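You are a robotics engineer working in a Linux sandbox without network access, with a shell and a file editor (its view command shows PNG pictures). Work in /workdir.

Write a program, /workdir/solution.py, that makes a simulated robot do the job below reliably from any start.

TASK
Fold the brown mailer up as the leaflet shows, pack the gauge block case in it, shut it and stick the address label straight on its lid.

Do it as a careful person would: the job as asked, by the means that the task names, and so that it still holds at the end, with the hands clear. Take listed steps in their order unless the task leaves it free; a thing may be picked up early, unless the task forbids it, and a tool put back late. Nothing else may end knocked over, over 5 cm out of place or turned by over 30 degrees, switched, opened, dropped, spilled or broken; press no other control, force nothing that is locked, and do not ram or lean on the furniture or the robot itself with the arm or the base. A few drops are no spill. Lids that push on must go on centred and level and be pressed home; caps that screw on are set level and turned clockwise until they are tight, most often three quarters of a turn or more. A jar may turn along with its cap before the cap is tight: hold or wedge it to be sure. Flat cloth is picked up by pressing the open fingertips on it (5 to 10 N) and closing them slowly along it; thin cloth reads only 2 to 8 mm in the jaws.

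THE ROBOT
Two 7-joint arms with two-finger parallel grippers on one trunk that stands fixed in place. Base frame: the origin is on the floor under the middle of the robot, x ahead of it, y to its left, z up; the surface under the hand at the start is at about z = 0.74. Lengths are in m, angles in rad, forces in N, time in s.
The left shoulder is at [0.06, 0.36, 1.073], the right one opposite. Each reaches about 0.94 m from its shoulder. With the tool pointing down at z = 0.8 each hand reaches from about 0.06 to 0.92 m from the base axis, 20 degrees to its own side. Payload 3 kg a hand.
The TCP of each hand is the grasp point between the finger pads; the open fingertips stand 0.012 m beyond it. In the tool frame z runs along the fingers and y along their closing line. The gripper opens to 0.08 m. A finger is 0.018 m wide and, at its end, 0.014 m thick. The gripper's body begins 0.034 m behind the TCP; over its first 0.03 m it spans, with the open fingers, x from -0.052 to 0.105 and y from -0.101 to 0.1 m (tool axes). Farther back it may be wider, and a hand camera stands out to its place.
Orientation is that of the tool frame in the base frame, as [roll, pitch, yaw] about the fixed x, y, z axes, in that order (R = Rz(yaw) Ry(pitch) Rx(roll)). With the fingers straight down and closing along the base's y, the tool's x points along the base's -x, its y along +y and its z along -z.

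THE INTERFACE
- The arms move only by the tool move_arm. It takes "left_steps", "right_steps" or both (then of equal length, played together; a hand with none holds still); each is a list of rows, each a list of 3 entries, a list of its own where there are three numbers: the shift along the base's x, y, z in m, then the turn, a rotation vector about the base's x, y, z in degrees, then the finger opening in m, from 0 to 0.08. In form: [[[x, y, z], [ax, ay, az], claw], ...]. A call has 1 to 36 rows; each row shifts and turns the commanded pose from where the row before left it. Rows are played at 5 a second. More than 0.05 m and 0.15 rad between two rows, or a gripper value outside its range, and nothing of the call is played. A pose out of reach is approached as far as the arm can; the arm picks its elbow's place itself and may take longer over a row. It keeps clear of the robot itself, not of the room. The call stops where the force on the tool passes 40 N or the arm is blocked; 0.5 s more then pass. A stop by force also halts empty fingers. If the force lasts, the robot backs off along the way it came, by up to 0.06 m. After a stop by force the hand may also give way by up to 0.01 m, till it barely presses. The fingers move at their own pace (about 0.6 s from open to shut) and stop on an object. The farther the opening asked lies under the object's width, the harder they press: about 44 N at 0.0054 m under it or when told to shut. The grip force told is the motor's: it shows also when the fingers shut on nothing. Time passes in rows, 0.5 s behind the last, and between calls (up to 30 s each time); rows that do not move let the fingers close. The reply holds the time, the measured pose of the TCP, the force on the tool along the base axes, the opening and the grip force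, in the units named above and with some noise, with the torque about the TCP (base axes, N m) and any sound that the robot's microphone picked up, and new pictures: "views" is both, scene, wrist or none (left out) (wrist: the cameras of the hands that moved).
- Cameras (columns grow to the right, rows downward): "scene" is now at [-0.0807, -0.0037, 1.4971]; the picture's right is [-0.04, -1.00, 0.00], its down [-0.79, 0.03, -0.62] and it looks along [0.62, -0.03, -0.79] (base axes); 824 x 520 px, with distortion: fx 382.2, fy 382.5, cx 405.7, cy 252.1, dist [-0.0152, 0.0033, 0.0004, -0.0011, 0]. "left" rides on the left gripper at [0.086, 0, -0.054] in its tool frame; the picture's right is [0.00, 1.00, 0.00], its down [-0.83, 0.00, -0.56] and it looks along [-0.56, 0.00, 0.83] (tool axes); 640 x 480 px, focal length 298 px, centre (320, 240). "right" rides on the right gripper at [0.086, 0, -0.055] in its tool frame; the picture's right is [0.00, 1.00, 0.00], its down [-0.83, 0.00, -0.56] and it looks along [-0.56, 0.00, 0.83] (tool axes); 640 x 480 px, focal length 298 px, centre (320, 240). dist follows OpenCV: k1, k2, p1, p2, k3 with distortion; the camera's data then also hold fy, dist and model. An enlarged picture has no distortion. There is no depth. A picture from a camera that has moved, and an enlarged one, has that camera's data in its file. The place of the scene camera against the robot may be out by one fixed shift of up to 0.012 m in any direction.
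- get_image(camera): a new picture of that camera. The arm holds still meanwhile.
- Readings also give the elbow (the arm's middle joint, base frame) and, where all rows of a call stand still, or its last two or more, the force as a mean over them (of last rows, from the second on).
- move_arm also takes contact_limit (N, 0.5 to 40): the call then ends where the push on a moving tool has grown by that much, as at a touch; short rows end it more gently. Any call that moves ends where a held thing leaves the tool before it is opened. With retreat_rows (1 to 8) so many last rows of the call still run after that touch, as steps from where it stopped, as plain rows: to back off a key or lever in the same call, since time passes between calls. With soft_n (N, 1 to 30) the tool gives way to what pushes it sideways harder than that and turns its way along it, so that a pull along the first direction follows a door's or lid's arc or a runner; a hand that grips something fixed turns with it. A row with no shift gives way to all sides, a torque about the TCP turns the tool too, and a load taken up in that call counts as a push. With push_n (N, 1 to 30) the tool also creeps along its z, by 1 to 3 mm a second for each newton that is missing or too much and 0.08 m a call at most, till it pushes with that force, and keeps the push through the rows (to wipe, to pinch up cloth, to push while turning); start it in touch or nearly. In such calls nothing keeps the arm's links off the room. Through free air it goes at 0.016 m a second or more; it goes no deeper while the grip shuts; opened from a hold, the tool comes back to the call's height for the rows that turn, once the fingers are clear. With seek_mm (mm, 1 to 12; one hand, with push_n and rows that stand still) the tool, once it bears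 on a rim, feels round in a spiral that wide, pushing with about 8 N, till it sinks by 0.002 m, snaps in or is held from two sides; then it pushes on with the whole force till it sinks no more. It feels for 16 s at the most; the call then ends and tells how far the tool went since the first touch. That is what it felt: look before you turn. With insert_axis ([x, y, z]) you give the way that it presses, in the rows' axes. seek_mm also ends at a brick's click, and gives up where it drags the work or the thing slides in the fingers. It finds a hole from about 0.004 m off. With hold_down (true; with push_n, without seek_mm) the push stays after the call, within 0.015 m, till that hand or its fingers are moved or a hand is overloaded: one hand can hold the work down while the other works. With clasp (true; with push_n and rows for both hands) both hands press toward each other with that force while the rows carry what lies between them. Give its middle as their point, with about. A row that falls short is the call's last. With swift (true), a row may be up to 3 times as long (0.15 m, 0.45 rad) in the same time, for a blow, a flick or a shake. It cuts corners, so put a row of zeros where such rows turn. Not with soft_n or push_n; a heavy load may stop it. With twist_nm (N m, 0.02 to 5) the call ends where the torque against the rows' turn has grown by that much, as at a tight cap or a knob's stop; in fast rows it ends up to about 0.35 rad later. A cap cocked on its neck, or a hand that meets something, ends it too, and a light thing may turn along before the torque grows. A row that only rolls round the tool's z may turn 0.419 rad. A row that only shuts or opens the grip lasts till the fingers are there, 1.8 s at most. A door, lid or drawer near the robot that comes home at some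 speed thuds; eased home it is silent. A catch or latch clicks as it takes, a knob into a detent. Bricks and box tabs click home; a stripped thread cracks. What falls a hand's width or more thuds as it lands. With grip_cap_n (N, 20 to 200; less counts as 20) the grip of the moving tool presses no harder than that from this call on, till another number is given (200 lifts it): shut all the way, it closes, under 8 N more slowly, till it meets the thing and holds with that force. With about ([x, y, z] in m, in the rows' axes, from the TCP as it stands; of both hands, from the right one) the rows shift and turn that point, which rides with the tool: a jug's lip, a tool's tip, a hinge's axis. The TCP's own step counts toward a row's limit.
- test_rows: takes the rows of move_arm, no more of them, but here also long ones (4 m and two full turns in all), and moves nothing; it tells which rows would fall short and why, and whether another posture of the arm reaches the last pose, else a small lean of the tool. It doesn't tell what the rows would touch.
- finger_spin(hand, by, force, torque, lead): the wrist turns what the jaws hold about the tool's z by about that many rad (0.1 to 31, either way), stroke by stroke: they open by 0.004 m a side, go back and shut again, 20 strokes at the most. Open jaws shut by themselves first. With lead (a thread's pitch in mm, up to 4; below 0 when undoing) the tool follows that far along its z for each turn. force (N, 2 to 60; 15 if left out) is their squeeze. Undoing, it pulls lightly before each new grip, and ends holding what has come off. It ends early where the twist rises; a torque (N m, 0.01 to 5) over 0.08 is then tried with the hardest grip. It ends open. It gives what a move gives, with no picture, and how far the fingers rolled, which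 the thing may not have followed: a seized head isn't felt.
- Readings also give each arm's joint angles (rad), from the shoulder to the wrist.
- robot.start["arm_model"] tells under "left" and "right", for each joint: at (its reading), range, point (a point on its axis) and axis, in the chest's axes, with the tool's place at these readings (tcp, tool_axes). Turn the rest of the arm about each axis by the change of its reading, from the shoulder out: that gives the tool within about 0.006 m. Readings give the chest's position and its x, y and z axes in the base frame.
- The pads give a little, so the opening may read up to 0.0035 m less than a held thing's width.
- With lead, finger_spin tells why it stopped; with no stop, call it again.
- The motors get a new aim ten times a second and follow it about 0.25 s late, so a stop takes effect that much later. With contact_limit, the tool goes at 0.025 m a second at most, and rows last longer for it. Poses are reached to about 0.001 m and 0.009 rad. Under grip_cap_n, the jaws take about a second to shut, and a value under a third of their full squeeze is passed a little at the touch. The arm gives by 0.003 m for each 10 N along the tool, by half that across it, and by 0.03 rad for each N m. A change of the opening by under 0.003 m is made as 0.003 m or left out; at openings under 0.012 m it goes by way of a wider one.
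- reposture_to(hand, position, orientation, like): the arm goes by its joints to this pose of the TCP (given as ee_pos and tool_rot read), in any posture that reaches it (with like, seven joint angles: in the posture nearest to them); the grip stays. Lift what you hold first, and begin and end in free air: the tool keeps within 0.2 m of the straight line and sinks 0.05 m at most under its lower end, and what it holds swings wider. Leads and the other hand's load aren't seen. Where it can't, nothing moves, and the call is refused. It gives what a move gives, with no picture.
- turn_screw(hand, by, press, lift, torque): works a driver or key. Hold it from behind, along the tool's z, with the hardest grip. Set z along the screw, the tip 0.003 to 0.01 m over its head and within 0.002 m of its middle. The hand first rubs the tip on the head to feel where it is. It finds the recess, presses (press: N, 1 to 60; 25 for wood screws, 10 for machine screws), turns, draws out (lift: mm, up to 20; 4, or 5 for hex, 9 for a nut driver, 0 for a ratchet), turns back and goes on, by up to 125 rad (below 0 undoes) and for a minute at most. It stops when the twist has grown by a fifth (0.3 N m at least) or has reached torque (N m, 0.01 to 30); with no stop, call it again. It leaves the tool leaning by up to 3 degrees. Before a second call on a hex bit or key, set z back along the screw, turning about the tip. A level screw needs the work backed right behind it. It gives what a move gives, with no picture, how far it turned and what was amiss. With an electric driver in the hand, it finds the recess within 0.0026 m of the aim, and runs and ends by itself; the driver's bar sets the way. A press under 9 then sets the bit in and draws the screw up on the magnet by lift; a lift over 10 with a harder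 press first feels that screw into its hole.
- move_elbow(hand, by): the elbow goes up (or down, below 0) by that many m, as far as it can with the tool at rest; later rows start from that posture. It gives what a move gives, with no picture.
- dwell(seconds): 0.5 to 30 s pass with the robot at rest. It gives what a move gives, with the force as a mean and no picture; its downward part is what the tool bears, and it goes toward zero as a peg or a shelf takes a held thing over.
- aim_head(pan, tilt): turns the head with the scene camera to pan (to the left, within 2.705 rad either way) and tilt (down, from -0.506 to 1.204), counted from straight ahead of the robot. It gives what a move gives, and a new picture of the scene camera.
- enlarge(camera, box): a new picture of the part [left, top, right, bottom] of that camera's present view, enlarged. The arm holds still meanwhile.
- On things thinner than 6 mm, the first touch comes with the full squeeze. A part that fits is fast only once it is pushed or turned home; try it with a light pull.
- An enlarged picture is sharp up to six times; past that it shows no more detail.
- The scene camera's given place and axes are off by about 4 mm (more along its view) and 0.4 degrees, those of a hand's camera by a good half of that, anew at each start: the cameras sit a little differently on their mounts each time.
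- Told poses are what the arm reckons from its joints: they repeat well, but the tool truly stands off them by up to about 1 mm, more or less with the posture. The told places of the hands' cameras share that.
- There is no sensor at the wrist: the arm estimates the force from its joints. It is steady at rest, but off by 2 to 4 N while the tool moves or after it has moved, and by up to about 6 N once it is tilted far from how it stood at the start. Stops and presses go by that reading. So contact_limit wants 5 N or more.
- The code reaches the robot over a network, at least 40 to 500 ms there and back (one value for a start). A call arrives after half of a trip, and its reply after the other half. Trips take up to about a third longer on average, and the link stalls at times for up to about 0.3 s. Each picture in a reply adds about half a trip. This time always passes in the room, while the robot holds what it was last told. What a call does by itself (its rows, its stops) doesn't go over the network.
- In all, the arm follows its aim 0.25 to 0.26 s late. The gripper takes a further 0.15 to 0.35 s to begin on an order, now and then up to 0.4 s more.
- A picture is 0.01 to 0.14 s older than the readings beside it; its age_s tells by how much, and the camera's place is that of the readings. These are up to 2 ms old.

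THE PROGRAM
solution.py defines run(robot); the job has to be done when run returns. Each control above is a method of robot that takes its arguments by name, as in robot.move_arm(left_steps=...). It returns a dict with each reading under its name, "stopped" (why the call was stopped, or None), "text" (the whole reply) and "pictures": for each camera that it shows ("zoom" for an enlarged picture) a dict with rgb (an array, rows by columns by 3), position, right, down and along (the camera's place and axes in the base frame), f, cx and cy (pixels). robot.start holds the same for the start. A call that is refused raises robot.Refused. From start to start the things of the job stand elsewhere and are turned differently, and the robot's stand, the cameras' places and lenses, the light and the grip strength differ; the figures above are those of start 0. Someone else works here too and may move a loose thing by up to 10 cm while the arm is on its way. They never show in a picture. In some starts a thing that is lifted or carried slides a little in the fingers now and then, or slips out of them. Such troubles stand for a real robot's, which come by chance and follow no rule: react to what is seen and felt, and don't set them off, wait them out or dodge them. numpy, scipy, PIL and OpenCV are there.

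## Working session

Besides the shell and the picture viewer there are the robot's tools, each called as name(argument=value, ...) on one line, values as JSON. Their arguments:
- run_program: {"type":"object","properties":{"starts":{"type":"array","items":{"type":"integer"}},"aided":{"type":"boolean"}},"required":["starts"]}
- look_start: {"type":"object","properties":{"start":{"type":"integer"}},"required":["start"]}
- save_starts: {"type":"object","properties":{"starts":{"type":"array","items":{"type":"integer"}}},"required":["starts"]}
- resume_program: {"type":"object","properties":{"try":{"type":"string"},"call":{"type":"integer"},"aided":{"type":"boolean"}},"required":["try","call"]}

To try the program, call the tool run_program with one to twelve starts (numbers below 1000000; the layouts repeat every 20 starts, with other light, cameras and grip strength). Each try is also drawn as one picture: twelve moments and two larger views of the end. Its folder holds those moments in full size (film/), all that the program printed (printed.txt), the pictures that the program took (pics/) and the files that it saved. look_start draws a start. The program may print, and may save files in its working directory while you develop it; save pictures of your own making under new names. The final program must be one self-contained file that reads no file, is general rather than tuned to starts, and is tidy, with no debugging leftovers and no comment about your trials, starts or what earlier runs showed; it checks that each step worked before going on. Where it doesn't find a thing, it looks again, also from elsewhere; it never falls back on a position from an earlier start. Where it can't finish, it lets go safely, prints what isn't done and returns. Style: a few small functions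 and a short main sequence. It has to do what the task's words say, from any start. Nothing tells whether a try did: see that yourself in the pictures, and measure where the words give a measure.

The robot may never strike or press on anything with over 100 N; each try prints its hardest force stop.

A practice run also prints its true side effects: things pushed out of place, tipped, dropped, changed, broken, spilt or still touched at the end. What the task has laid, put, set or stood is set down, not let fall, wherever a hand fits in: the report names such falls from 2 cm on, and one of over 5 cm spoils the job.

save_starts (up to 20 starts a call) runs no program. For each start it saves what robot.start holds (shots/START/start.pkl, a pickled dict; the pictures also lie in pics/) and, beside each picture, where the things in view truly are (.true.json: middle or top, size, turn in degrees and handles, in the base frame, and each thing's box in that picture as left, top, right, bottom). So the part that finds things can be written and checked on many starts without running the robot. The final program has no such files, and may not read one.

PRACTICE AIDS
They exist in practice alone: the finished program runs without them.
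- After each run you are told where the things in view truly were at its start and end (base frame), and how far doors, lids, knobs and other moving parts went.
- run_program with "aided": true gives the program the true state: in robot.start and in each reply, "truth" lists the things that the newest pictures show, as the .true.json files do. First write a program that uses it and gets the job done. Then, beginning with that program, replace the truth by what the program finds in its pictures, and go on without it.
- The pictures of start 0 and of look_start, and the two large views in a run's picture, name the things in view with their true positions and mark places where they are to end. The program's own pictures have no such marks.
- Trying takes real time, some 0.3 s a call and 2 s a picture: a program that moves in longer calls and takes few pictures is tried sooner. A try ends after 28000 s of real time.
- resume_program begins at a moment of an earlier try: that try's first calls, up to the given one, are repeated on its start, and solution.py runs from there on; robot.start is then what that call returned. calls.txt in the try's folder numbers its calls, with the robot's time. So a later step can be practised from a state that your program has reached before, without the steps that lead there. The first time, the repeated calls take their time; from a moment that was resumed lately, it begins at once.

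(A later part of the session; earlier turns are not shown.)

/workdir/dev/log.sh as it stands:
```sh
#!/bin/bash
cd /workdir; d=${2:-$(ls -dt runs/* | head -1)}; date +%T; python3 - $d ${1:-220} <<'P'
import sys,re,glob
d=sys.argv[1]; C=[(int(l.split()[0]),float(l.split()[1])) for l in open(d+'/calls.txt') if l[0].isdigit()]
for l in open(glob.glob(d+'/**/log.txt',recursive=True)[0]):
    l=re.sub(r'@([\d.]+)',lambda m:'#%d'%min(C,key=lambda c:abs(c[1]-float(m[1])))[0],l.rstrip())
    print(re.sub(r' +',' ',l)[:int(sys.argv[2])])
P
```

run_program(starts=[0,11,13,18,9,4], aided=true)

```text
start 0: the program ran to its end; ended at 652 s after 343 calls; force stops 0; side effects: none; picture: runs/078_start0/film.png
truly, at the start (base frame, m): brown mailer middle [0.465, -0.039, 0.741], turned -104.0 degrees; gauge block case middle [0.558, -0.265, 0.752], turned -106.0 degrees; brown mailer inside top [0.469, -0.04, 0.743], turned -104.0 degrees; address label middle [0.559, 0.198, 0.815], turned -59.0 degrees; label feeder middle [0.596, 0.221, 0.777], turned -59.0 degrees; brown mailer left inner wall middle [0.506, 0.124, 0.741], turned to 0.0 degrees (shut 90.0, open 0.0); brown mailer right wall top middle [0.43, -0.176, 0.741], turned to 0.0 degrees (shut 90.0, open 0.0); brown mailer right inner wall middle [0.424, -0.202, 0.741], turned to 0.0 degrees (shut 90.0, open 0.0); brown mailer right back ear middle [0.512, -0.162, 0.741], turned to 0.0 degrees (shut 90.0, open 0.0); brown mailer left wall top middle [0.499, 0.097, 0.741], turned to 0.0 degrees (shut 90.0, open 0.0); brown mailer right outer wall middle [0.437, -0.149, 0.741], turned to -0.0 degrees (shut 90.0, open 0.0); brown mailer left outer wall middle [0.492, 0.07, 0.741], turned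 to -0.0 degrees (shut 90.0, open 0.0); small round plug gauge middle [0.48, -0.407, 0.786], turned -90.0 degrees; brown mailer right lid wing middle [0.591, -0.169, 0.741], turned to 0.0 degrees (shut 90.0, open 0.0); brown mailer left back ear middle [0.564, 0.046, 0.741], turned to 0.0 degrees (shut 90.0, open 0.0); brown mailer right front ear middle [0.365, -0.125, 0.741], turned to -0.0 degrees (shut 90.0, open 0.0)
truly, at the end (base frame, m): brown mailer middle [0.425, -0.018, 0.742], turned -87.0 degrees; gauge block case middle [0.558, -0.265, 0.752], turned -106.0 degrees; brown mailer inside top [0.429, -0.018, 0.743], turned -87.0 degrees; address label middle [0.559, 0.198, 0.815], turned -59.0 degrees; brown mailer front wall middle [0.37, -0.021, 0.766], turned to 85.0 degrees (shut 90.0, open 0.0); brown mailer left front ear middle [0.357, 0.085, 0.764], turned to -21.6 degrees (shut 90.0, open 0.0); brown mailer left back ear middle [0.454, 0.069, 0.768], turned to 89.5 degrees (shut 90.0, open 0.0); brown mailer left outer wall middle [0.419, 0.095, 0.742], turned to 0.1 degrees (shut 90.0, open 0.0); brown mailer back wall middle [0.481, -0.015, 0.766], turned to 81.1 degrees (shut 90.0, open 0.0); brown mailer right front ear middle [0.397, -0.104, 0.767], turned to 90.3 degrees (shut 90.0, open 0.0); brown mailer left wall top middle [0.418, 0.123, 0.742], turned to -0.6 degrees (shut 90.0, open 0.0); brown mailer lid middle [0.492, -0.015, 0.84], turned to 0.2 degrees (shut 90.0, open 0.0); brown mailer left lid wing middle [0.488, 0.08, 0.841], turned to 0.0 degrees (shut 90.0, open 0.0); brown mailer tuck flap middle [0.503, -0.014, 0.911], turned to 1.0 degrees (shut 90.0, open 0.0); brown mailer right back ear middle [0.463, -0.102, 0.768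], turned to 89.0 degrees (shut 90.0, open 0.0); brown mailer left inner wall middle [0.416, 0.15, 0.742], turned to 0.6 degrees (shut 90.0, open 0.0)
truly, parts that move: brown mailer left inner wall turns from 90 (shut) to 0 (open) degrees: 0 at the start, 0 to 0.7 on the way, 0.6 at the end; brown mailer right wall top turns from 90 (shut) to 0 (open) degrees: 0 at the start, -0.6 to 0 on the way, -0.5 at the end; brown mailer right inner wall turns from 90 (shut) to 0 (open) degrees: 0 at the start, 0 to 0.7 on the way, 0.5 at the end; brown mailer right back ear turns from 90 (shut) to 0 (open) degrees: 0 at the start, -29.4 to 151.8 on the way, 89 at the end; brown mailer left wall top turns from 90 (shut) to 0 (open) degrees: 0 at the start, -0.6 to 0.1 on the way, -0.6 at the end; brown mailer right outer wall turns from 90 (shut) to 0 (open) degrees: -0 at the start, -0.1 to 3.3 on the way, 0.2 at the end; brown mailer left outer wall turns from 90 (shut) to 0 (open) degrees: -0 at the start, -0 to 1.1 on the way, 0.1 at the end; brown mailer right lid wing turns from 90 (shut) to 0 (open) degrees: 0 at the start, 0 to 0.6 on the way, 0.5 at the end

start 11: the program ran to its end; ended at 1113 s after 625 calls; force stops 3, the hardest at 42 N; side effects: none; picture: runs/078_start11/film.png
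truly, at the start (base frame, m): brown mailer middle [0.491, -0.011, 0.741], turned 74.0 degrees; gauge block case middle [0.521, -0.216, 0.752], turned 39.0 degrees; brown mailer inside top [0.487, -0.01, 0.743], turned 74.0 degrees; address label middle [0.581, 0.273, 0.815], turned -62.0 degrees; label feeder middle [0.619, 0.294, 0.777], turned -62.0 degrees; large round plug gauge middle [0.592, -0.357, 0.786], turned -90.0 degrees; triangle plug gauge middle [0.536, -0.357, 0.786], turned -90.0 degrees; brown mailer left front ear middle [0.533, -0.136, 0.741], turned to -0.0 degrees (shut 90.0, open 0.0); small round plug gauge middle [0.48, -0.357, 0.786], turned -90.0 degrees; brown mailer right inner wall middle [0.538, 0.15, 0.741], turned to 0.0 degrees (shut 90.0, open 0.0); brown mailer right wall top middle [0.53, 0.124, 0.741], turned to 0.0 degrees (shut 90.0, open 0.0); gauge holder middle [0.508, -0.357, 0.748], turned -90.0 degrees; brown mailer left inner wall middle [0.443, -0.172, 0.741], turned to 0.0 degrees (shut 90.0, open 0.0); brown mailer left wall top middle [0.451, -0.146, 0.741], turned to 0.0 degrees (shut 90.0, open 0.0); brown mailer left outer wall middle [0.459, -0.12, 0.741], turned to -0.0 degrees (shut 90.0, open 0.0); square plug gauge middle [0.424, -0.357, 0.786], turned -90.0 degrees
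truly, at the end (base frame, m): brown mailer middle [0.479, 0.044, 0.741], turned -87.0 degrees; gauge block case middle [0.521, -0.216, 0.752], turned 39.0 degrees; brown mailer inside top [0.483, 0.045, 0.743], turned -87.0 degrees; address label middle [0.581, 0.273, 0.815], turned -62.0 degrees; brown mailer left lid wing middle [0.541, 0.142, 0.842], turned to 0.0 degrees (shut 90.0, open 0.0); brown mailer right lid wing middle [0.55, -0.047, 0.842], turned to 0.3 degrees (shut 90.0, open 0.0); brown mailer tuck flap middle [0.555, 0.048, 0.911], turned to 0.9 degrees (shut 90.0, open 0.0); brown mailer left inner wall middle [0.473, 0.152, 0.804], turned to 75.9 degrees (shut 90.0, open 0.0); brown mailer left wall top middle [0.472, 0.165, 0.783], turned to 1.5 degrees (shut 90.0, open 0.0); brown mailer lid middle [0.545, 0.048, 0.84], turned to 0.2 degrees (shut 90.0, open 0.0); label feeder middle [0.619, 0.294, 0.777], turned -62.0 degrees; brown mailer left back ear middle [0.508, 0.131, 0.768], turned to 88.5 degrees (shut 90.0, open 0.0); brown mailer right back ear middle [0.517, -0.039, 0.768], turned to 88.1 degrees (shut 90.0, open 0.0); brown mailer left outer wall middle [0.473, 0.148, 0.761], turned to 51.3 degrees (shut 90.0, open 0.0); brown mailer right front ear middle [0.448, -0.042, 0.769], turned to 90.0 degrees (shut 90.0, open 0.0); brown mailer right inner wall middle [0.487, -0.124, 0.743], turned to 0.5 degrees (shut 90.0, open 0.0)
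truly, parts that move: brown mailer left front ear turns from 90 (shut) to 0 (open) degrees: -0 at the start, -35.5 to 153.4 on the way, 89.8 at the end; brown mailer right inner wall turns from 90 (shut) to 0 (open) degrees: 0 at the start, 0 to 0.8 on the way, 0.5 at the end; brown mailer right wall top turns from 90 (shut) to 0 (open) degrees: 0 at the start, -0.7 to 0.1 on the way, 0.1 at the end; brown mailer left inner wall turns from 90 (shut) to 0 (open) degrees: 0 at the start, 0 to 132.2 on the way, 75.9 at the end; brown mailer left wall top turns from 90 (shut) to 0 (open) degrees: 0 at the start, -0.6 to 12.2 on the way, 1.5 at the end; brown mailer left outer wall turns from 90 (shut) to 0 (open) degrees: -0 at the start, -0.1 to 90.5 on the way, 51.3 at the end; brown mailer front wall turns from 90 (shut) to 0 (open) degrees: 0 at the start, 0 to 148.5 on the way, 78.3 at the end; brown mailer left back ear turns from 90 (shut) to 0 (open) degrees: 0 at the start, -27.8 to 150.7 on the way, 88.5 at the end

start 13: the program ran to its end; ended at 652 s after 387 calls; force stops 0; side effects: none; picture: runs/078_start13/film.png
truly, at the start (base frame, m): brown mailer middle [0.394, 0.046, 0.741], turned -91.0 degrees; gauge block case middle [0.594, -0.193, 0.752], turned -79.0 degrees; brown mailer inside top [0.398, 0.046, 0.743], turned -91.0 degrees; address label middle [0.494, 0.316, 0.815], turned -90.0 degrees; label feeder middle [0.537, 0.316, 0.777], turned -90.0 degrees; large round plug gauge middle [0.542, -0.307, 0.786], turned -90.0 degrees; triangle plug gauge middle [0.486, -0.307, 0.786], turned -90.0 degrees; brown mailer left inner wall middle [0.398, 0.214, 0.741], turned to 0.0 degrees (shut 90.0, open 0.0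); small round plug gauge middle [0.43, -0.307, 0.786], turned -90.0 degrees; brown mailer left back ear middle [0.472, 0.152, 0.741], turned to 0.0 degrees (shut 90.0, open 0.0); brown mailer left wall top middle [0.397, 0.187, 0.741], turned to 0.0 degrees (shut 90.0, open 0.0); brown mailer left outer wall middle [0.397, 0.159, 0.741], turned to -0.0 degrees (shut 90.0, open 0.0); brown mailer left lid wing middle [0.55, 0.137, 0.741], turned to 0.0 degrees (shut 90.0, open 0.0); gauge holder middle [0.458, -0.307, 0.748], turned -90.0 degrees; square plug gauge middle [0.374, -0.307, 0.786], turned -90.0 degrees; brown mailer right lid wing middle [0.545, -0.052, 0.741], turned to 0.0 degrees (shut 90.0, open 0.0)
truly, at the end (base frame, m): brown mailer middle [0.421, 0.01, 0.741], turned -111.0 degrees; gauge block case middle [0.592, -0.207, 0.752], turned -71.0 degrees; brown mailer inside top [0.425, 0.009, 0.743], turned -111.0 degrees; address label middle [0.494, 0.316, 0.815], turned -90.0 degrees; brown mailer right lid wing middle [0.452, -0.103, 0.841], turned to 0.4 degrees (shut 90.0, open 0.0); brown mailer tuck flap middle [0.495, -0.018, 0.911], turned to 1.1 degrees (shut 90.0, open 0.0); brown mailer left lid wing middle [0.519, 0.074, 0.841], turned to 0.0 degrees (shut 90.0, open 0.0); small round plug gauge middle [0.43, -0.307, 0.786], turned -90.0 degrees; triangle plug gauge middle [0.486, -0.307, 0.786], turned -90.0 degrees; brown mailer lid middle [0.485, -0.014, 0.84], turned to 0.7 degrees (shut 90.0, open 0.0); square plug gauge middle [0.374, -0.307, 0.786], turned -90.0 degrees; brown mailer left front ear middle [0.4, 0.131, 0.764], turned to -24.7 degrees (shut 90.0, open 0.0); large round plug gauge middle [0.542, -0.307, 0.786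], turned -90.0 degrees; brown mailer right back ear middle [0.423, -0.082, 0.768], turned to 88.6 degrees (shut 90.0, open 0.0); label feeder middle [0.537, 0.316, 0.777], turned -90.0 degrees; brown mailer left inner wall middle [0.48, 0.168, 0.742], turned to 0.5 degrees (shut 90.0, open 0.0)
truly, parts that move: brown mailer left inner wall turns from 90 (shut) to 0 (open) degrees: 0 at the start, 0 to 0.8 on the way, 0.5 at the end; brown mailer left back ear turns from 90 (shut) to 0 (open) degrees: 0 at the start, -28.5 to 0.1 on the way, -12.4 at the end; brown mailer left wall top turns from 90 (shut) to 0 (open) degrees: 0 at the start, -0.7 to 0 on the way, -0.6 at the end; brown mailer left outer wall turns from 90 (shut) to 0 (open) degrees: -0 at the start, -0.1 to 1.2 on the way, 0.2 at the end; brown mailer left lid wing turns from 90 (shut) to 0 (open) degrees: 0 at the start, 0 to 0 on the way, 0 at the end; brown mailer right lid wing turns from 90 (shut) to 0 (open) degrees: 0 at the start, 0 to 0.4 on the way, 0.4 at the end; brown mailer left front ear turns from 90 (shut) to 0 (open) degrees: -0 at the start, -50.7 to -0 on the way, -24.7 at the end; brown mailer right back ear turns from 90 (shut) to 0 (open) degrees: 0 at the start, -28.5 to 150.8 on the way, 88.6 at the end

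start 18: the program ran to its end; ended at 1077 s after 631 calls; force stops 3, the hardest at 45 N; side effects: none; picture: runs/078_start18/film.png
truly, at the start (base frame, m): brown mailer middle [0.489, 0.065, 0.741], turned 126.0 degrees; gauge block case middle [0.59, -0.266, 0.752], turned -172.0 degrees; brown mailer inside top [0.486, 0.062, 0.743], turned 126.0 degrees; address label middle [0.541, 0.257, 0.815], turned -79.0 degrees; label feeder middle [0.583, 0.265, 0.777], turned -79.0 degrees; triangle plug gauge middle [0.586, -0.357, 0.786], turned -90.0 degrees; small round plug gauge middle [0.53, -0.357, 0.786], turned -90.0 degrees; brown mailer right front ear middle [0.488, 0.196, 0.741], turned to -0.0 degrees (shut 90.0, open 0.0); large round plug gauge middle [0.642, -0.357, 0.786], turned -90.0 degrees; brown mailer right inner wall middle [0.391, 0.201, 0.741], turned to 0.0 degrees (shut 90.0, open 0.0); square plug gauge middle [0.474, -0.357, 0.786], turned -90.0 degrees; brown mailer right wall top middle [0.407, 0.179, 0.741], turned to 0.0 degrees (shut 90.0, open 0.0); brown mailer right outer wall middle [0.423, 0.156, 0.741], turned to 0.0 degrees (shut 90.0, open 0.0); gauge holder middle [0.558, -0.357, 0.748], turned -90.0 degrees; brown mailer front wall middle [0.552, 0.11, 0.741], turned to 0.0 degrees (shut 90.0, open 0.0); brown mailer left inner wall middle [0.588, -0.071, 0.741], turned to 0.0 degrees (shut 90.0, open 0.0)
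truly, at the end (base frame, m): brown mailer middle [0.453, -0.04, 0.741], turned -90.0 degrees; gauge block case middle [0.59, -0.266, 0.752], turned -172.0 degrees; brown mailer inside top [0.457, -0.04, 0.743], turned -90.0 degrees; address label middle [0.541, 0.257, 0.815], turned -79.0 degrees; brown mailer left lid wing middle [0.521, 0.054, 0.842], turned to 0.1 degrees (shut 90.0, open 0.0); brown mailer right lid wing middle [0.52, -0.135, 0.842], turned to 0.4 degrees (shut 90.0, open 0.0); brown mailer tuck flap middle [0.531, -0.04, 0.911], turned to 0.9 degrees (shut 90.0, open 0.0); brown mailer left inner wall middle [0.454, 0.067, 0.804], turned to 75.4 degrees (shut 90.0, open 0.0); brown mailer left wall top middle [0.454, 0.081, 0.783], turned to 4.0 degrees (shut 90.0, open 0.0); square plug gauge middle [0.474, -0.357, 0.786], turned -90.0 degrees; small round plug gauge middle [0.53, -0.357, 0.786], turned -90.0 degrees; brown mailer lid middle [0.521, -0.04, 0.84], turned to 0.3 degrees (shut 90.0, open 0.0); brown mailer left back ear middle [0.487, 0.046, 0.768], turned to 87.4 degrees (shut 90.0, open 0.0); triangle plug gauge middle [0.586, -0.357, 0.786], turned -90.0 degrees; brown mailer right back ear middle [0.486, -0.126, 0.768], turned to 87.6 degrees (shut 90.0, open 0.0); brown mailer left outer wall middle [0.454, 0.064, 0.761], turned to 51.4 degrees (shut 90.0, open 0.0)
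truly, parts that move: brown mailer right front ear turns from 90 (shut) to 0 (open) degrees: -0 at the start, -51.6 to 151.5 on the way, 88.8 at the end; brown mailer right inner wall turns from 90 (shut) to 0 (open) degrees: 0 at the start, 0 to 0.7 on the way, 0.5 at the end; brown mailer right wall top turns from 90 (shut) to 0 (open) degrees: 0 at the start, -0.6 to 0.3 on the way, -0.1 at the end; brown mailer right outer wall turns from 90 (shut) to 0 (open) degrees: 0 at the start, -1.5 to 3.1 on the way, 0.6 at the end; brown mailer front wall turns from 90 (shut) to 0 (open) degrees: 0 at the start, 0 to 152.6 on the way, 79.1 at the end; brown mailer left inner wall turns from 90 (shut) to 0 (open) degrees: 0 at the start, 0 to 131.7 on the way, 75.4 at the end; brown mailer left wall top turns from 90 (shut) to 0 (open) degrees: 0 at the start, -0.7 to 14.5 on the way, 4 at the end; brown mailer left back ear turns from 90 (shut) to 0 (open) degrees: 0 at the start, -26.4 to 149 on the way, 87.4 at the end

start 9: the program ran to its end; ended at 520 s after 321 calls; force stops 0; side effects: none; picture: runs/078_start9/film.png
truly, at the start (base frame, m): brown mailer middle [0.529, -0.085, 0.741], turned -100.0 degrees; gauge block case middle [0.665, -0.314, 0.752], turned -58.0 degrees; brown mailer inside top [0.533, -0.085, 0.743], turned -100.0 degrees; address label middle [0.628, 0.197, 0.815], turned -92.0 degrees; label feeder middle [0.671, 0.196, 0.777], turned -92.0 degrees; square plug gauge middle [0.524, -0.457, 0.786], turned -90.0 degrees; small round plug gauge middle [0.58, -0.457, 0.786], turned -90.0 degrees; brown mailer left inner wall middle [0.56, 0.081, 0.741], turned to 0.0 degrees (shut 90.0, open 0.0); brown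 mailer left wall top middle [0.555, 0.054, 0.741], turned to 0.0 degrees (shut 90.0, open 0.0); triangle plug gauge middle [0.636, -0.457, 0.786], turned -90.0 degrees; brown mailer right inner wall middle [0.499, -0.25, 0.741], turned to 0.0 degrees (shut 90.0, open 0.0); brown mailer left outer wall middle [0.55, 0.026, 0.741], turned to -0.0 degrees (shut 90.0, open 0.0); brown mailer left back ear middle [0.623, 0.007, 0.741], turned to 0.0 degrees (shut 90.0, open 0.0); brown mailer right wall top middle [0.504, -0.223, 0.741], turned to 0.0 degrees (shut 90.0, open 0.0); brown mailer right back ear middle [0.584, -0.204, 0.741], turned to 0.0 degrees (shut 90.0, open 0.0); brown mailer right outer wall middle [0.509, -0.196, 0.741], turned to -0.0 degrees (shut 90.0, open 0.0)
truly, at the end (base frame, m): brown mailer middle [0.499, -0.012, 0.741], turned -86.0 degrees; gauge block case middle [0.665, -0.314, 0.752], turned -58.0 degrees; brown mailer inside top [0.503, -0.012, 0.743], turned -86.0 degrees; address label middle [0.628, 0.197, 0.815], turned -92.0 degrees; brown mailer front wall middle [0.444, -0.016, 0.766], turned to 85.2 degrees (shut 90.0, open 0.0); brown mailer left front ear middle [0.429, 0.089, 0.764], turned to -19.1 degrees (shut 90.0, open 0.0); brown mailer left back ear middle [0.526, 0.075, 0.768], turned to 88.4 degrees (shut 90.0, open 0.0); brown mailer left outer wall middle [0.491, 0.1, 0.742], turned to 0.1 degrees (shut 90.0, open 0.0); brown mailer back wall middle [0.555, -0.008, 0.766], turned to 80.7 degrees (shut 90.0, open 0.0); brown mailer right front ear middle [0.473, -0.099, 0.766], turned to 90.4 degrees (shut 90.0, open 0.0); brown mailer left wall top middle [0.489, 0.128, 0.742], turned to -0.5 degrees (shut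 90.0, open 0.0); brown mailer lid middle [0.567, -0.008, 0.84], turned to 0.6 degrees (shut 90.0, open 0.0); brown mailer left lid wing middle [0.56, 0.087, 0.841], turned to 0.0 degrees (shut 90.0, open 0.0); brown mailer tuck flap middle [0.577, -0.007, 0.911], turned to 1.2 degrees (shut 90.0, open 0.0); brown mailer right back ear middle [0.539, -0.096, 0.768], turned to 87.9 degrees (shut 90.0, open 0.0); brown mailer left inner wall middle [0.487, 0.155, 0.742], turned to 0.5 degrees (shut 90.0, open 0.0)
truly, parts that move: brown mailer left inner wall turns from 90 (shut) to 0 (open) degrees: 0 at the start, 0 to 0.8 on the way, 0.5 at the end; brown mailer left wall top turns from 90 (shut) to 0 (open) degrees: 0 at the start, -0.7 to 0 on the way, -0.5 at the end; brown mailer right inner wall turns from 90 (shut) to 0 (open) degrees: 0 at the start, 0 to 0.7 on the way, 0.5 at the end; brown mailer left outer wall turns from 90 (shut) to 0 (open) degrees: -0 at the start, -0 to 0.5 on the way, 0.1 at the end; brown mailer left back ear turns from 90 (shut) to 0 (open) degrees: 0 at the start, -27.9 to 151.1 on the way, 88.4 at the end; brown mailer right wall top turns from 90 (shut) to 0 (open) degrees: 0 at the start, -0.6 to 0 on the way, -0.5 at the end; brown mailer right back ear turns from 90 (shut) to 0 (open) degrees: 0 at the start, -27.9 to 150.3 on the way, 87.9 at the end; brown mailer right outer wall turns from 90 (shut) to 0 (open) degrees: -0 at the start, -0 to 3.7 on the way, 0.2 at the end

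start 4: the program ran to its end; ended at 846 s after 519 calls; force stops 3, the hardest at 59 N; side effects: none; picture: runs/078_start4/film.png
truly, at the start (base frame, m): brown mailer middle [0.485, -0.147, 0.741], turned -93.0 degrees; gauge block case middle [0.61, -0.372, 0.752], turned 55.0 degrees; brown mailer inside top [0.489, -0.147, 0.743], turned -93.0 degrees; address label middle [0.649, 0.134, 0.815], turned -103.0 degrees; brown mailer left inner wall middle [0.493, 0.021, 0.741], turned to 0.0 degrees (shut 90.0, open 0.0); brown mailer left wall top middle [0.491, -0.006, 0.741], turned to 0.0 degrees (shut 90.0, open 0.0); brown mailer left outer wall middle [0.49, -0.034, 0.741], turned to -0.0 degrees (shut 90.0, open 0.0); brown mailer left front ear middle [0.414, -0.036, 0.741], turned to -0.0 degrees (shut 90.0, open 0.0); brown mailer right front ear middle [0.404, -0.251, 0.741], turned to -0.0 degrees (shut 90.0, open 0.0); brown mailer left back ear middle [0.565, -0.043, 0.741], turned to 0.0 degrees (shut 90.0, open 0.0); brown mailer right inner wall middle [0.477, -0.315, 0.741], turned to 0.0 degrees (shut 90.0, open 0.0); brown mailer right wall top middle [0.478, -0.288, 0.741], turned to 0.0 degrees (shut 90.0, open 0.0); brown mailer right outer wall middle [0.479, -0.26, 0.741], turned to -0.0 degrees (shut 90.0, open 0.0); label feeder middle [0.691, 0.125, 0.777], turned -103.0 degrees; square plug gauge middle [0.474, -0.507, 0.786], turned -90.0 degrees; brown mailer right back ear middle [0.555, -0.258, 0.741], turned to 0.0 degrees (shut 90.0, open 0.0)
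truly, at the end (base frame, m): brown mailer middle [0.473, -0.145, 0.794], turned -73.0 degrees; gauge block case middle [0.61, -0.372, 0.752], turned 55.0 degrees; brown mailer inside top [0.474, -0.144, 0.79], turned -73.0 degrees; address label middle [0.649, 0.134, 0.815], turned -103.0 degrees; brown mailer right front ear middle [0.521, -0.22, 0.825], turned to 87.5 degrees (shut 90.0, open 0.0); brown mailer left front ear middle [0.472, -0.056, 0.825], turned to 89.4 degrees (shut 90.0, open 0.0); brown mailer right outer wall middle [0.521, -0.239, 0.794], turned to 51.3 degrees (shut 90.0, open 0.0); brown mailer right wall top middle [0.547, -0.248, 0.794], turned to 20.4 degrees (shut 90.0, open 0.0); brown mailer front wall middle [0.497, -0.138, 0.847], turned to 88.2 degrees (shut 90.0, open 0.0); brown mailer left wall top middle [0.496, -0.049, 0.794], turned to 81.9 degrees (shut 90.0, open 0.0); brown mailer right inner wall middle [0.558, -0.225, 0.794], turned to 73.1 degrees (shut 90.0, open 0.0); brown mailer left outer wall middle [0.471, -0.053, 0.794], turned to 89.5 degrees (shut 90.0, open 0.0); brown mailer left inner wall middle [0.475, -0.059, 0.794], turned to 97.1 degrees (shut 90.0, open 0.0); brown mailer right back ear middle [0.519, -0.221, 0.764], turned to 87.6 degrees (shut 90.0, open 0.0); small round plug gauge middle [0.53, -0.507, 0.786], turned -90.0 degrees; square plug gauge middle [0.474, -0.507, 0.786], turned -90.0 degrees
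truly, parts that move: brown mailer left inner wall turns from 90 (shut) to 0 (open) degrees: 0 at the start, 0 to 128.8 on the way, 97.1 at the end; brown mailer left wall top turns from 90 (shut) to 0 (open) degrees: 0 at the start, -0.7 to 83.9 on the way, 81.9 at the end; brown mailer left outer wall turns from 90 (shut) to 0 (open) degrees: -0 at the start, -0.1 to 90.6 on the way, 89.5 at the end; brown mailer left front ear turns from 90 (shut) to 0 (open) degrees: -0 at the start, -30.4 to 155.3 on the way, 89.4 at the end; brown mailer right front ear turns from 90 (shut) to 0 (open) degrees: -0 at the start, -30.4 to 149.9 on the way, 87.5 at the end; brown mailer left back ear turns from 90 (shut) to 0 (open) degrees: 0 at the start, -24.3 to 148.2 on the way, 89.4 at the end; brown mailer right inner wall turns from 90 (shut) to 0 (open) degrees: 0 at the start, 0 to 132.7 on the way, 73.1 at the end; brown mailer right wall top turns from 90 (shut) to 0 (open) degrees: 0 at the start, -0.6 to 39.7 on the way, 20.4 at the end
```

```bash
cd /workdir; for s in 0 13 9; do echo == $s; dev/log.sh 170 runs/078_start$s | grep -v "^ site\|cage" | tail -14; done
```

```text
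== 0
#336 >> left hand out of reach, approached as far as the arm can: row 2 (row 2: the arm would meet the other arm; short by 0.01 m and 0.0 rad)
#340 >> left hand out of reach, approached as far as the arm can: row 1 (row 1: the arm would meet the other arm; short by 0.01 m and 0.0 rad)
#342 >> left hand out of reach, approached as far as the arm can: row 1 (row 1: the arm would meet the other arm; short by 0.029 m and 0.0 rad)
#343 FAILED fold left front ear FW=85 BW=81 LBE=90 LFE=-22 RBE=89 RFE=90 Traceback (most recent call last):
 File "solution.py", line 762, in views
 self.stand_back(self.box.point([0, 30, 0]))
 ~~~~~~~~~~~~~~~^^^^^^^^^^^^^^^^^^^^^^^^^^^^
 File "solution.py", line 756, in stand_back
 self.link.play({hand: [hand.here.raised(HOVER)] for hand in self.hands.values()}, 30)
 ~~~~~~~~~~~~~~^^^^^^^^^^^^^^^^^^^^^^^^^^^^^^^^^^^^^^^^^^^^^^^^^^^^^^^^^^^^^^^^^^^^^^^
 File "solution.py", line 225, in play
 raise Trouble(reply["stopped"] or hitch[0])
<run_path>.Trouble: left hand out of reach, approached as far as the arm can: row 1 (row 1: the arm would meet the other arm; short by 0.029 m and 0.0 rad)

== 13
#353 look fold left back ear true [ 421. 10. -111.] FW=89 BW=80 LBE=-12 LFE=-25 RBE=89 RFE=89 | err [0. 0. 0.] F 3 right #348
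 ease fold left back ear right 0.43 1
PRINT Trying to fold the left back ear: reposture_to was refused: it found no way there; nothing moved
 at fold_ear:888 prepare:727 prepare:1324 prepare:324 FW=89 BW=80 LBE=-12 LFE=-25 RBE=89 RFE=89 [ 421. 10. -111.] [-186.8 -41.5 300. ] [0.2 2.2 0. ] [186.3 102. 299.8] [-
#362 look fold left back ear true [ 421. 10. -111.] FW=89 BW=80 LBE=-12 LFE=-25 RBE=89 RFE=89 | err [0. 0. 0.] F 3 right #357
 ease fold left back ear right 0.43 1
PRINT Trying to fold the left back ear: reposture_to was refused: it found no way there; nothing moved
 at fold_ear:888 prepare:727 prepare:1324 prepare:324 FW=89 BW=80 LBE=-12 LFE=-25 RBE=89 RFE=89 [ 421. 10. -111.] [-186.8 -41.5 300.1] [0.2 2.2 0. ] [186.3 102. 299.8] [-
#371 look fold left back ear true [ 421. 10. -111.] FW=89 BW=80 LBE=-12 LFE=-25 RBE=89 RFE=89 | err [0. 0. 0.] F 3 right #366
 ease fold left back ear right 0.43 1
PRINT Trying to fold the left back ear: reposture_to was refused: it found no way there; nothing moved
 at fold_ear:888 prepare:727 prepare:1324 prepare:324 FW=89 BW=80 LBE=-12 LFE=-25 RBE=89 RFE=89 [ 421. 10. -111.] [-186.8 -41.5 300. ] [0.2 2.1 0.1] [186.3 102. 299.8] [-
#380 look fold left back ear true [ 421. 10. -111.] FW=89 BW=80 LBE=-12 LFE=-25 RBE=89 RFE=89 | err [0. 0. 0.] F 3 right #375
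GAVE UP fold the left back ear
== 9
#314 >> left hand out of reach, approached as far as the arm can: row 1 (row 1: the arm would meet the other arm; short by 0.004 m and 0.0 rad)
#318 >> left hand out of reach, approached as far as the arm can: row 1 (row 1: the arm would meet the other arm; short by 0.01 m and 0.0 rad)
#320 >> left hand out of reach, approached as far as the arm can: row 1 (row 1: the arm would meet the other arm; short by 0.029 m and 0.0 rad)
#321 FAILED fold left front ear FW=85 BW=81 LBE=88 LFE=-19 RBE=88 RFE=90 Traceback (most recent call last):
 File "solution.py", line 762, in views
 self.stand_back(self.box.point([0, 30, 0]))
 ~~~~~~~~~~~~~~~^^^^^^^^^^^^^^^^^^^^^^^^^^^^
 File "solution.py", line 756, in stand_back
 self.link.play({hand: [hand.here.raised(HOVER)] for hand in self.hands.values()}, 30)
 ~~~~~~~~~~~~~~^^^^^^^^^^^^^^^^^^^^^^^^^^^^^^^^^^^^^^^^^^^^^^^^^^^^^^^^^^^^^^^^^^^^^^^
 File "solution.py", line 225, in play
 raise Trouble(reply["stopped"] or hitch[0])
<run_path>.Trouble: left hand out of reach, approached as far as the arm can: row 1 (row 1: the arm would meet the other arm; short by 0.029 m and 0.0 rad)
```

```bash
cd /workdir && for s in 11 18 4; do echo == $s; dev/log.sh 250 runs/078_start$s | grep -v "^ site\|cage" | tail -16 | sed 's/the force on the tool passed its limit at 40 N.*/F40/; s/| err.*F / F /'; done; grep -h "MOVED\|JUMP" runs/078*/log.txt | cut -c1-200
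```

```text
== 11
 at roll_side:912 FW=83 BW=79 LBE=89 LFE=90 LOW=90 LWT=9 LIW=127 RBE=88 RFE=90 [481. 43. -87.] [-74.3 -23.3 41.4] [ 0.5 -1. 1.9] [ 52.2 -57. 37.5] [-1.7 -2.1 1.3]
#503 >> stopped in row 5 (left hand): the held thing left the tool; the commanded pose is now the measured one
#517 look roll left wall true [482. 44. -87.] FW=82 BW=79 LBE=88 LFE=90 LOW=51 LIW=76 RBE=88 RFE=90  F 9 left #494
#538 >> stopped in row 14 (left hand): F40
PRINT Trying to roll the left wall: stopped in row 14 (left hand): F40
 at roll_side:912 FW=82 BW=79 LBE=88 LFE=90 LOW=46 LWT=5 LIW=115 RBE=88 RFE=90 [482. 44. -87.] [-77. -23.8 61.1] [-0.6 0.4 1.2] [ 52.5 -57.5 37.3] [-0.8 -1.4 1.4]
#552 look roll left wall true [481. 44. -87.] FW=81 BW=80 LBE=88 LFE=90 LOW=51 LIW=76 RBE=88 RFE=90  F 9 left #533
#573 >> stopped in row 15 (left hand): the force on the tool passed its limit at 42 N (the readings are from after the stop); the commanded pose is now the me
PRINT Trying to roll the left wall: stopped in row 15 (left hand): the force on the tool passed its limit at 42 N (the readings are from after the stop); the commanded pose is now the measured one
 at roll_side:912 FW=81 BW=81 LBE=90 LFE=92 LOW=53 LWT=5 LIW=114 RBE=88 RFE=90 [480. 44. -87.] [-72.2 -23.3 62.7] [-1.2 -1.2 1.8] [ 52.8 -59.3 36.3] [ 1.4 -1.3 0.8]
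#587 look roll left wall true [479. 44. -87.] FW=80 BW=81 LBE=88 LFE=90 LOW=51 LIW=76 RBE=88 RFE=90  F 14 left #568
#608 >> stopped in row 15 (left hand): the force on the tool passed its limit at 41 N (the readings are from after the stop); the commanded pose is now the me
PRINT Trying to roll the left wall: stopped in row 15 (left hand): the force on the tool passed its limit at 41 N (the readings are from after the stop); the commanded pose is now the measured one
 at roll_side:912 FW=80 BW=82 LBE=88 LFE=94 LOW=53 LWT=5 LIW=114 RBE=88 RFE=90 [479. 44. -87.] [-71. -23. 62.8] [-1.7 -0.1 5.2] [ 51.9 -59.4 36.4] [ 0.3 -1.4 0.5]
#622 look roll left wall true [479. 44. -87.] FW=78 BW=82 LBE=88 LFE=90 LOW=51 LIW=76 RBE=88 RFE=90  F 10 left #603
GAVE UP roll the left wall
== 18
 at roll_side:912 FW=84 BW=79 LBE=90 LFE=91 LOW=90 LWT=12 LIW=131 RBE=88 RFE=89 [453. -39. -90.] [-76.1 -24.2 39.4] [-0. -1. 0.7] [ 52.8 -56.5 36.2] [ 0.6 -0.1 4.8]
#509 >> stopped in row 5 (left hand): the held thing left the tool; the commanded pose is now the measured one
#523 look roll left wall true [453. -40. -90.] FW=83 BW=78 LBE=87 LFE=91 LOW=52 LWT=4 LIW=76 RBE=88 RFE=89  F 10 right #498
#544 >> stopped in row 15 (left hand): F40
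PRINT Trying to roll the left wall: stopped in row 15 (left hand): F40
 at roll_side:912 FW=82 BW=79 LBE=89 LFE=91 LOW=52 LWT=8 LIW=111 RBE=88 RFE=89 [453. -40. -90.] [-72.7 -23.7 62.7] [-1.7 -0.2 3.7] [ 51.8 -57.2 37.7] [ 1. -1.1 4.4]
#558 look roll left wall true [453. -40. -90.] FW=81 BW=81 LBE=87 LFE=91 LOW=51 LWT=4 LIW=75 RBE=88 RFE=89  F 10 right #538
#579 >> stopped in row 13 (left hand): the force on the tool passed its limit at 45 N (the readings are from after the stop); the commanded pose is now the me
PRINT Trying to roll the left wall: stopped in row 13 (left hand): the force on the tool passed its limit at 45 N (the readings are from after the stop); the commanded pose is now the measured one
 at roll_side:912 FW=82 BW=81 LBE=85 LFE=85 LOW=58 LWT=6 LIW=100 RBE=88 RFE=89 [453. -40. -90.] [-77.9 -23.5 66.2] [-1. 1.2 0.6] [ 52.8 -58.1 37.1] [ 1.6 -1.1 4.7]
#593 look roll left wall true [453. -40. -90.] FW=80 BW=81 LBE=85 LFE=85 LOW=51 LWT=4 LIW=75 RBE=88 RFE=89  F 9 left #574
#614 >> stopped in row 14 (left hand): the force on the tool passed its limit at 42 N (the readings are from after the stop); the commanded pose is now the me
PRINT Trying to roll the left wall: stopped in row 14 (left hand): the force on the tool passed its limit at 42 N (the readings are from after the stop); the commanded pose is now the measured one
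 at roll_side:912 FW=80 BW=81 LBE=86 LFE=91 LOW=50 LWT=8 LIW=112 RBE=88 RFE=89 [453. -40. -90.] [-74.2 -23.8 62. ] [-2.8 0. 4.7] [ 52.7 -58.6 36.1] [ 1.9 -0.4 3.9]
#628 look roll left wall true [453. -40. -90.] FW=79 BW=81 LBE=87 LFE=91 LOW=51 LWT=4 LIW=75 RBE=88 RFE=89  F 13 left #609
GAVE UP roll the left wall
== 4
#453 look roll right wall true [ 463. -121. -72.] FW=88 BW=88 LBE=89 LFE=89 LOW=89 LWT=82 LIW=97 RBE=88 RFE=88 ROW=51 RWT=20 RIW=73  F 10 left #429
#464 >> stopped in row 4 (left hand): the force on the tool passed its limit at 49 N (the readings are from after the stop); the commanded pose is now the mea
PRINT Trying to roll the right wall: stopped in row 4 (left hand): the force on the tool passed its limit at 49 N (the readings are from after the stop); the commanded pose is now the measured one
 at roll_side:906 pinch:364 reach:338 FW=88 BW=90 LBE=89 LFE=89 LOW=90 LWT=82 LIW=97 RBE=88 RFE=88 ROW=51 RWT=20 RIW=73 [ 466. -128. -72.] [-65.2 -52.4 72.5] [-0.2 -0.8 1. ] [278. -24. 260.3] [ 0.3 0.9 -1.2]
#474 look roll right wall true [ 466. -128. -72.] FW=88 BW=90 LBE=89 LFE=89 LOW=90 LWT=82 LIW=97 RBE=88 RFE=88 ROW=51 RWT=20 RIW=73  F 3 right #457
#485 BOX JUMP [0.466, -0.128, 0.794] -72.00 -> [0.468, -0.137, 0.794] -73.00 [0.3962, -0.083, 0.8113] [0.5297, -0.3997, 1.0001]
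#485 >> stopped in row 4 (left hand): the force on the tool passed its limit at 59 N (the readings are from after the stop); the commanded pose is now the mea
PRINT Trying to roll the right wall: stopped in row 4 (left hand): the force on the tool passed its limit at 59 N (the readings are from after the stop); the commanded pose is now the measured one
 at roll_side:906 pinch:364 reach:338 FW=88 BW=90 LBE=89 LFE=89 LOW=90 LWT=82 LIW=97 RBE=88 RFE=88 ROW=51 RWT=20 RIW=73 [ 469. -137. -73.] [-64.9 -52.8 72. ] [-0.1 -1.2 1.8] [277.6 -24.1 260.3] [-1.5 -0.3 -0.1]
#495 look roll right wall true [ 469. -137. -73.] FW=88 BW=90 LBE=89 LFE=89 LOW=90 LWT=82 LIW=97 RBE=88 RFE=88 ROW=51 RWT=20 RIW=73  F 4 left #485
#506 BOX JUMP [0.469, -0.137, 0.794] -73.00 -> [0.473, -0.145, 0.794] -73.00 [0.3996, -0.0915, 0.8126] [0.5275, -0.4094, 1.0]
#506 >> stopped in row 4 (left hand): the force on the tool passed its limit at 52 N (the readings are from after the stop); the commanded pose is now the mea
PRINT Trying to roll the right wall: stopped in row 4 (left hand): the force on the tool passed its limit at 52 N (the readings are from after the stop); the commanded pose is now the measured one
 at roll_side:906 pinch:364 reach:338 FW=88 BW=90 LBE=89 LFE=89 LOW=90 LWT=82 LIW=97 RBE=88 RFE=88 ROW=51 RWT=20 RIW=73 [ 473. -145. -73.] [-64. -53. 72.7] [0.2 1.2 1.3] [277.6 -23.8 260.1] [-0.4 -0.5 0. ]
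#516 look roll right wall true [ 473. -145. -73.] FW=88 BW=90 LBE=89 LFE=89 LOW=90 LWT=82 LIW=97 RBE=88 RFE=88 ROW=51 RWT=20 RIW=73  F 2 right #501
GAVE UP roll the right wall
@476.2 MOVED gauge block case [0.594, -0.193, 0.752] -79.00 -> [0.592, -0.207, 0.752] -71.00 0 [0.3806, 0.1663, 0.7575] [0.4018, -0.0976, 0.7768]
@753.9 BOX JUMP [0.507, -0.046, 0.741] -91.00 -> [0.507, -0.055, 0.766] -91.00 [0.4545, 0.0332, 0.9998] [0.4834, -0.1241, 0.8182]
@755.9 BOX JUMP [0.507, -0.055, 0.766] -91.00 -> [0.443, -0.071, 0.927] -67.00 [0.4547, 0.0334, 0.9998] [0.483, -0.125, 0.9997]
@761.2 BOX JUMP [0.444, -0.07, 0.927] -67.00 -> [0.463, -0.121, 0.794] -72.00 [0.5399, 0.159, 1.0403] [0.4833, -0.1244, 1.0]
@803.8 BOX JUMP [0.466, -0.128, 0.794] -72.00 -> [0.468, -0.137, 0.794] -73.00 [0.3962, -0.083, 0.8113] [0.5297, -0.3997, 1.0001]
@830.8 BOX JUMP [0.469, -0.137, 0.794] -73.00 -> [0.473, -0.145, 0.794] -73.00 [0.3996, -0.0915, 0.8126] [0.5275, -0.4094, 1.0]
```

```bash
cd /workdir && F='s/the force on the tool passed its limit at 40 N.*/F40/; s/| err.*F / F /; s/approached as far as the arm can//'; dev/log.sh 250 runs/078_start4 | grep -v "cage" | sed "$F" | sed -n 3,40p | cut -c1-190; echo; dev/log.sh 250 runs/078_start11 | grep -v "cage" | sed "$F" | grep -B6 -m1 "at roll_side"| cut -c1-190;  dev/log.sh 250 runs/078_start0 | grep -v "cage" | sed "$F" | grep -B4 -A3 -m1 "would meet"| cut -c1-250; dev/log.sh 250 runs/078_start13 | grep -v "cage" | sed "$F" | grep -B3 -A3 -m1 "MOVED"| cut -c1-250
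```

```text
calibrated [-1.25, 11.58, -8.15, -0.14, -0.05, 0.11] [-2.45, -0.87, -6.66, 0.07, 0.1, -0.17] [0.75, 1.91, -6.82, 0.13, -0.03, 0.05] box err [-1.5 1.3 0.3]
located gauge block case [ 611.3 -373. -125.1] err [ 1.3 -1. -0.1]
located address label [ 649. 137.8 -102.6] err [-0. 3.8 0.4]
#57 look raise front wall true [ 483. -147. -93.] FW=2  F 25 right #47
#83 look raise front wall true [ 482. -147. -93.] FW=44  F 27 right #72
#108 look crease front wall true [ 481. -147. -93.] FW=86 LFE=-14 RFE=-14  F 22 right #99
 site raise back wall [ 481. -147. -93.] -> [ 469. -40. -107.1]
#129 look raise back wall true [ 467. -40. -107.] FW=86 LFE=-14 RFE=-14  F 5 left #124
#160 look raise back wall true [ 467. -40. -107.] FW=85 BW=18 LFE=-14 RFE=-14  F 21 right #148
 site crease back wall [ 467. -40. -107.] -> [429. -56.7 -90. ]
#181 look crease back wall true [428. -55. -90.] FW=86 BW=17 LFE=-14 RFE=-14  F 4 left #178
#206 look crease back wall true [426. -55. -91.] FW=86 BW=85 LBE=-10 LFE=-14 RBE=-10 RFE=-14  F 24 right #198
#232 look fold right back ear true [426. -55. -91.] FW=86 BW=79 LBE=-10 LFE=-14 RBE=88 RFE=-14  F 23 left #223
 site fold right front ear [426. -55. -91.] -> [529. -6.7 -72.9]
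#253 look fold right front ear true [528. -8. -73.] FW=86 BW=79 LBE=-10 LFE=-14 RBE=88 RFE=-14  F 4 left #240
#279 look fold right front ear true [529. -7. -73.] FW=83 BW=79 LBE=-10 LFE=-14 RBE=88 RFE=88  F 22 left #270
 site fold left back ear [529. -7. -73.] -> [469. 110. -90.]
#300 look fold left back ear true [467. 110. -90.] FW=86 BW=78 LBE=-10 LFE=-14 RBE=88 RFE=88  F 5 left #293
#325 look fold left back ear true [467. 110. -90.] FW=86 BW=81 LBE=87 LFE=-14 RBE=88 RFE=88  F 22 right #316
 site fold left front ear [467. 110. -90.] -> [509. -40. -90.]
#346 look fold left front ear true [508. -41. -90.] FW=86 BW=80 LBE=87 LFE=-14 RBE=88 RFE=88  F 4 left #335
#371 look fold left front ear true [510. -41. -91.] FW=82 BW=80 LBE=87 LFE=91 RBE=88 RFE=88  F 21 right #360
#403 >> heard: click, click
#416 look roll left wall true [510. -41. -91.] FW=88 BW=88 LBE=89 LFE=89 LOW=89 LWT=82 LIW=97 RBE=88 RFE=88  F 30 left #397
 table right -0.70 [-0.1 -1.3 5.5]
#439 >> stopped in row 3 (right hand): the held thing left the tool; the commanded pose is now the measured one
PRINT Trying to roll the right wall: stopped in row 3 (right hand): the held thing left the tool; the commanded pose is now the measured one
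 at roll_side:913 seat_tabs:922 jaws:269 FW=88 BW=88 LBE=89 LFE=89 LOW=89 LWT=82 LIW=97 RBE=90 RFE=90 ROW=90 RWT=39 RIW=128 [508. -44. -91.] [-49.2 -55. 38. ] [ 1.3 -0.2 0.6] [ 83.6 -25.2 25
#447 BOX JUMP [0.507, -0.046, 0.741] -91.00 -> [0.507, -0.055, 0.766] -91.00 [0.4545, 0.0332, 0.9998] [0.4834, -0.1241, 0.8182]
#448 BOX JUMP [0.507, -0.055, 0.766] -91.00 -> [0.443, -0.071, 0.927] -67.00 [0.4547, 0.0334, 0.9998] [0.483, -0.125, 0.9997]
#452 BOX JUMP [0.444, -0.07, 0.927] -67.00 -> [0.463, -0.121, 0.794] -72.00 [0.5399, 0.159, 1.0403] [0.4833, -0.1244, 1.0]
#452 >> heard: thud
#453 look roll right wall true [ 463. -121. -72.] FW=88 BW=88 LBE=89 LFE=89 LOW=89 LWT=82 LIW=97 RBE=88 RFE=88 ROW=51 RWT=20 RIW=73  F 10 left #429
#464 >> stopped in row 4 (left hand): the force on the tool passed its limit at 49 N (the readings are from after the stop); the commanded pose is now the mea
PRINT Trying to roll the right wall: stopped in row 4 (left hand): the force on the tool passed its limit at 49 N (the readings are from after the stop); the commanded pose is now the measur
 at roll_side:906 pinch:364 reach:338 FW=88 BW=90 LBE=89 LFE=89 LOW=90 LWT=82 LIW=97 RBE=88 RFE=88 ROW=51 RWT=20 RIW=73 [ 466. -128. -72.] [-65.2 -52.4 72.5] [-0.2 -0.8 1. ] [278. -24. 260.3
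#474 look roll right wall true [ 466. -128. -72.] FW=88 BW=90 LBE=89 LFE=89 LOW=90 LWT=82 LIW=97 RBE=88 RFE=88 ROW=51 RWT=20 RIW=73  F 3 right #457
#485 BOX JUMP [0.466, -0.128, 0.794] -72.00 -> [0.468, -0.137, 0.794] -73.00 [0.3962, -0.083, 0.8113] [0.5297, -0.3997, 1.0001]

#433 look fold left front ear true [ 480. -6. -104.] FW=87 BW=80 LBE=88 LFE=-16 RBE=88 RFE=90  F 3 right #416
#457 look fold left front ear true [ 481. -6. -104.] FW=83 BW=80 LBE=88 LFE=90 RBE=88 RFE=90  F 20 right #449
 site roll left wall [ 481. -6. -104.] -> [481. 43.3 -86.6]
#478 look roll left wall true [481. 43. -87.] FW=87 BW=80 LBE=88 LFE=90 RBE=88 RFE=90  F 3 right #461
#499 >> stopped in row 24 (left hand): the held thing left the tool; the commanded pose is now the measured one
PRINT Trying to roll the left wall: stopped in row 24 (left hand): the held thing left the tool; the commanded pose is now the measured one
 at roll_side:912 FW=83 BW=79 LBE=89 LFE=90 LOW=90 LWT=9 LIW=127 RBE=88 RFE=90 [481. 43. -87.] [-74.3 -23.3 41.4] [ 0.5 -1. 1.9] [ 52.2 -57. 37.5] [-1.7 -2.1 1.3]
 site fold left back ear [481. 44. -66.] -> [421. 160. -83.1]
#295 look fold left back ear true [421. 160. -83.] FW=89 BW=79 LBE=-13 LFE=-22 RBE=89 RFE=90  F 3 right #278
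#320 look fold left back ear true [420. 160. -83.] FW=89 BW=81 LBE=90 LFE=-22 RBE=89 RFE=90  F 20 right #310
 site fold left front ear [420. 160. -83.] -> [461. -56.7 -90. ]
#332 >> left hand out of reach, : row 26 (row 26: the arm would meet the other arm; short by 0.01 m and 0.017 rad)
PRINT Trying to fold the left front ear: left hand out of reach, : row 26 (row 26: the arm would meet the other arm; short by 0.01 m and 0.017 rad)
 at fold_ear:888 prepare:725 make_room:1108 carry_tray:1066 FW=86 BW=81 LBE=90 LFE=-22 RBE=89 RFE=90 [426. -17. -87.] [138.3 -66.1 46.6] [-1.1 0.7 1.3] [198.7 6.4 300. ] [0.2 0.8 0.9]
#336 >> left hand out of reach, : row 2 (row 2: the arm would meet the other arm; short by 0.01 m and 0.0 rad)
#231 look crease back wall true [ 399. -72. -101.] FW=89 BW=87 LBE=-12 LFE=-25 RBE=-12 RFE=-25  F 28 right #223
 site fold right back ear [ 399. -72. -101.] -> [381. 10. -90.]
#252 look fold right back ear true [381. 9. -90.] FW=89 BW=85 LBE=-12 LFE=-25 RBE=-12 RFE=-25  F 3 right #246
#269 MOVED gauge block case [0.594, -0.193, 0.752] -79.00 -> [0.592, -0.207, 0.752] -71.00 0 [0.3806, 0.1663, 0.7575] [0.4018, -0.0976, 0.7768]
#277 look fold right back ear true [380. 9. -90.] FW=89 BW=81 LBE=-12 LFE=-25 RBE=89 RFE=-25  F 21 left #272
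 site fold right front ear [380. 9. -90.] -> [461. 26.7 -79.7]
#298 look fold right front ear true [461. 27. -80.] FW=89 BW=81 LBE=-12 LFE=-25 RBE=89 RFE=-25  F 3 left #295
```

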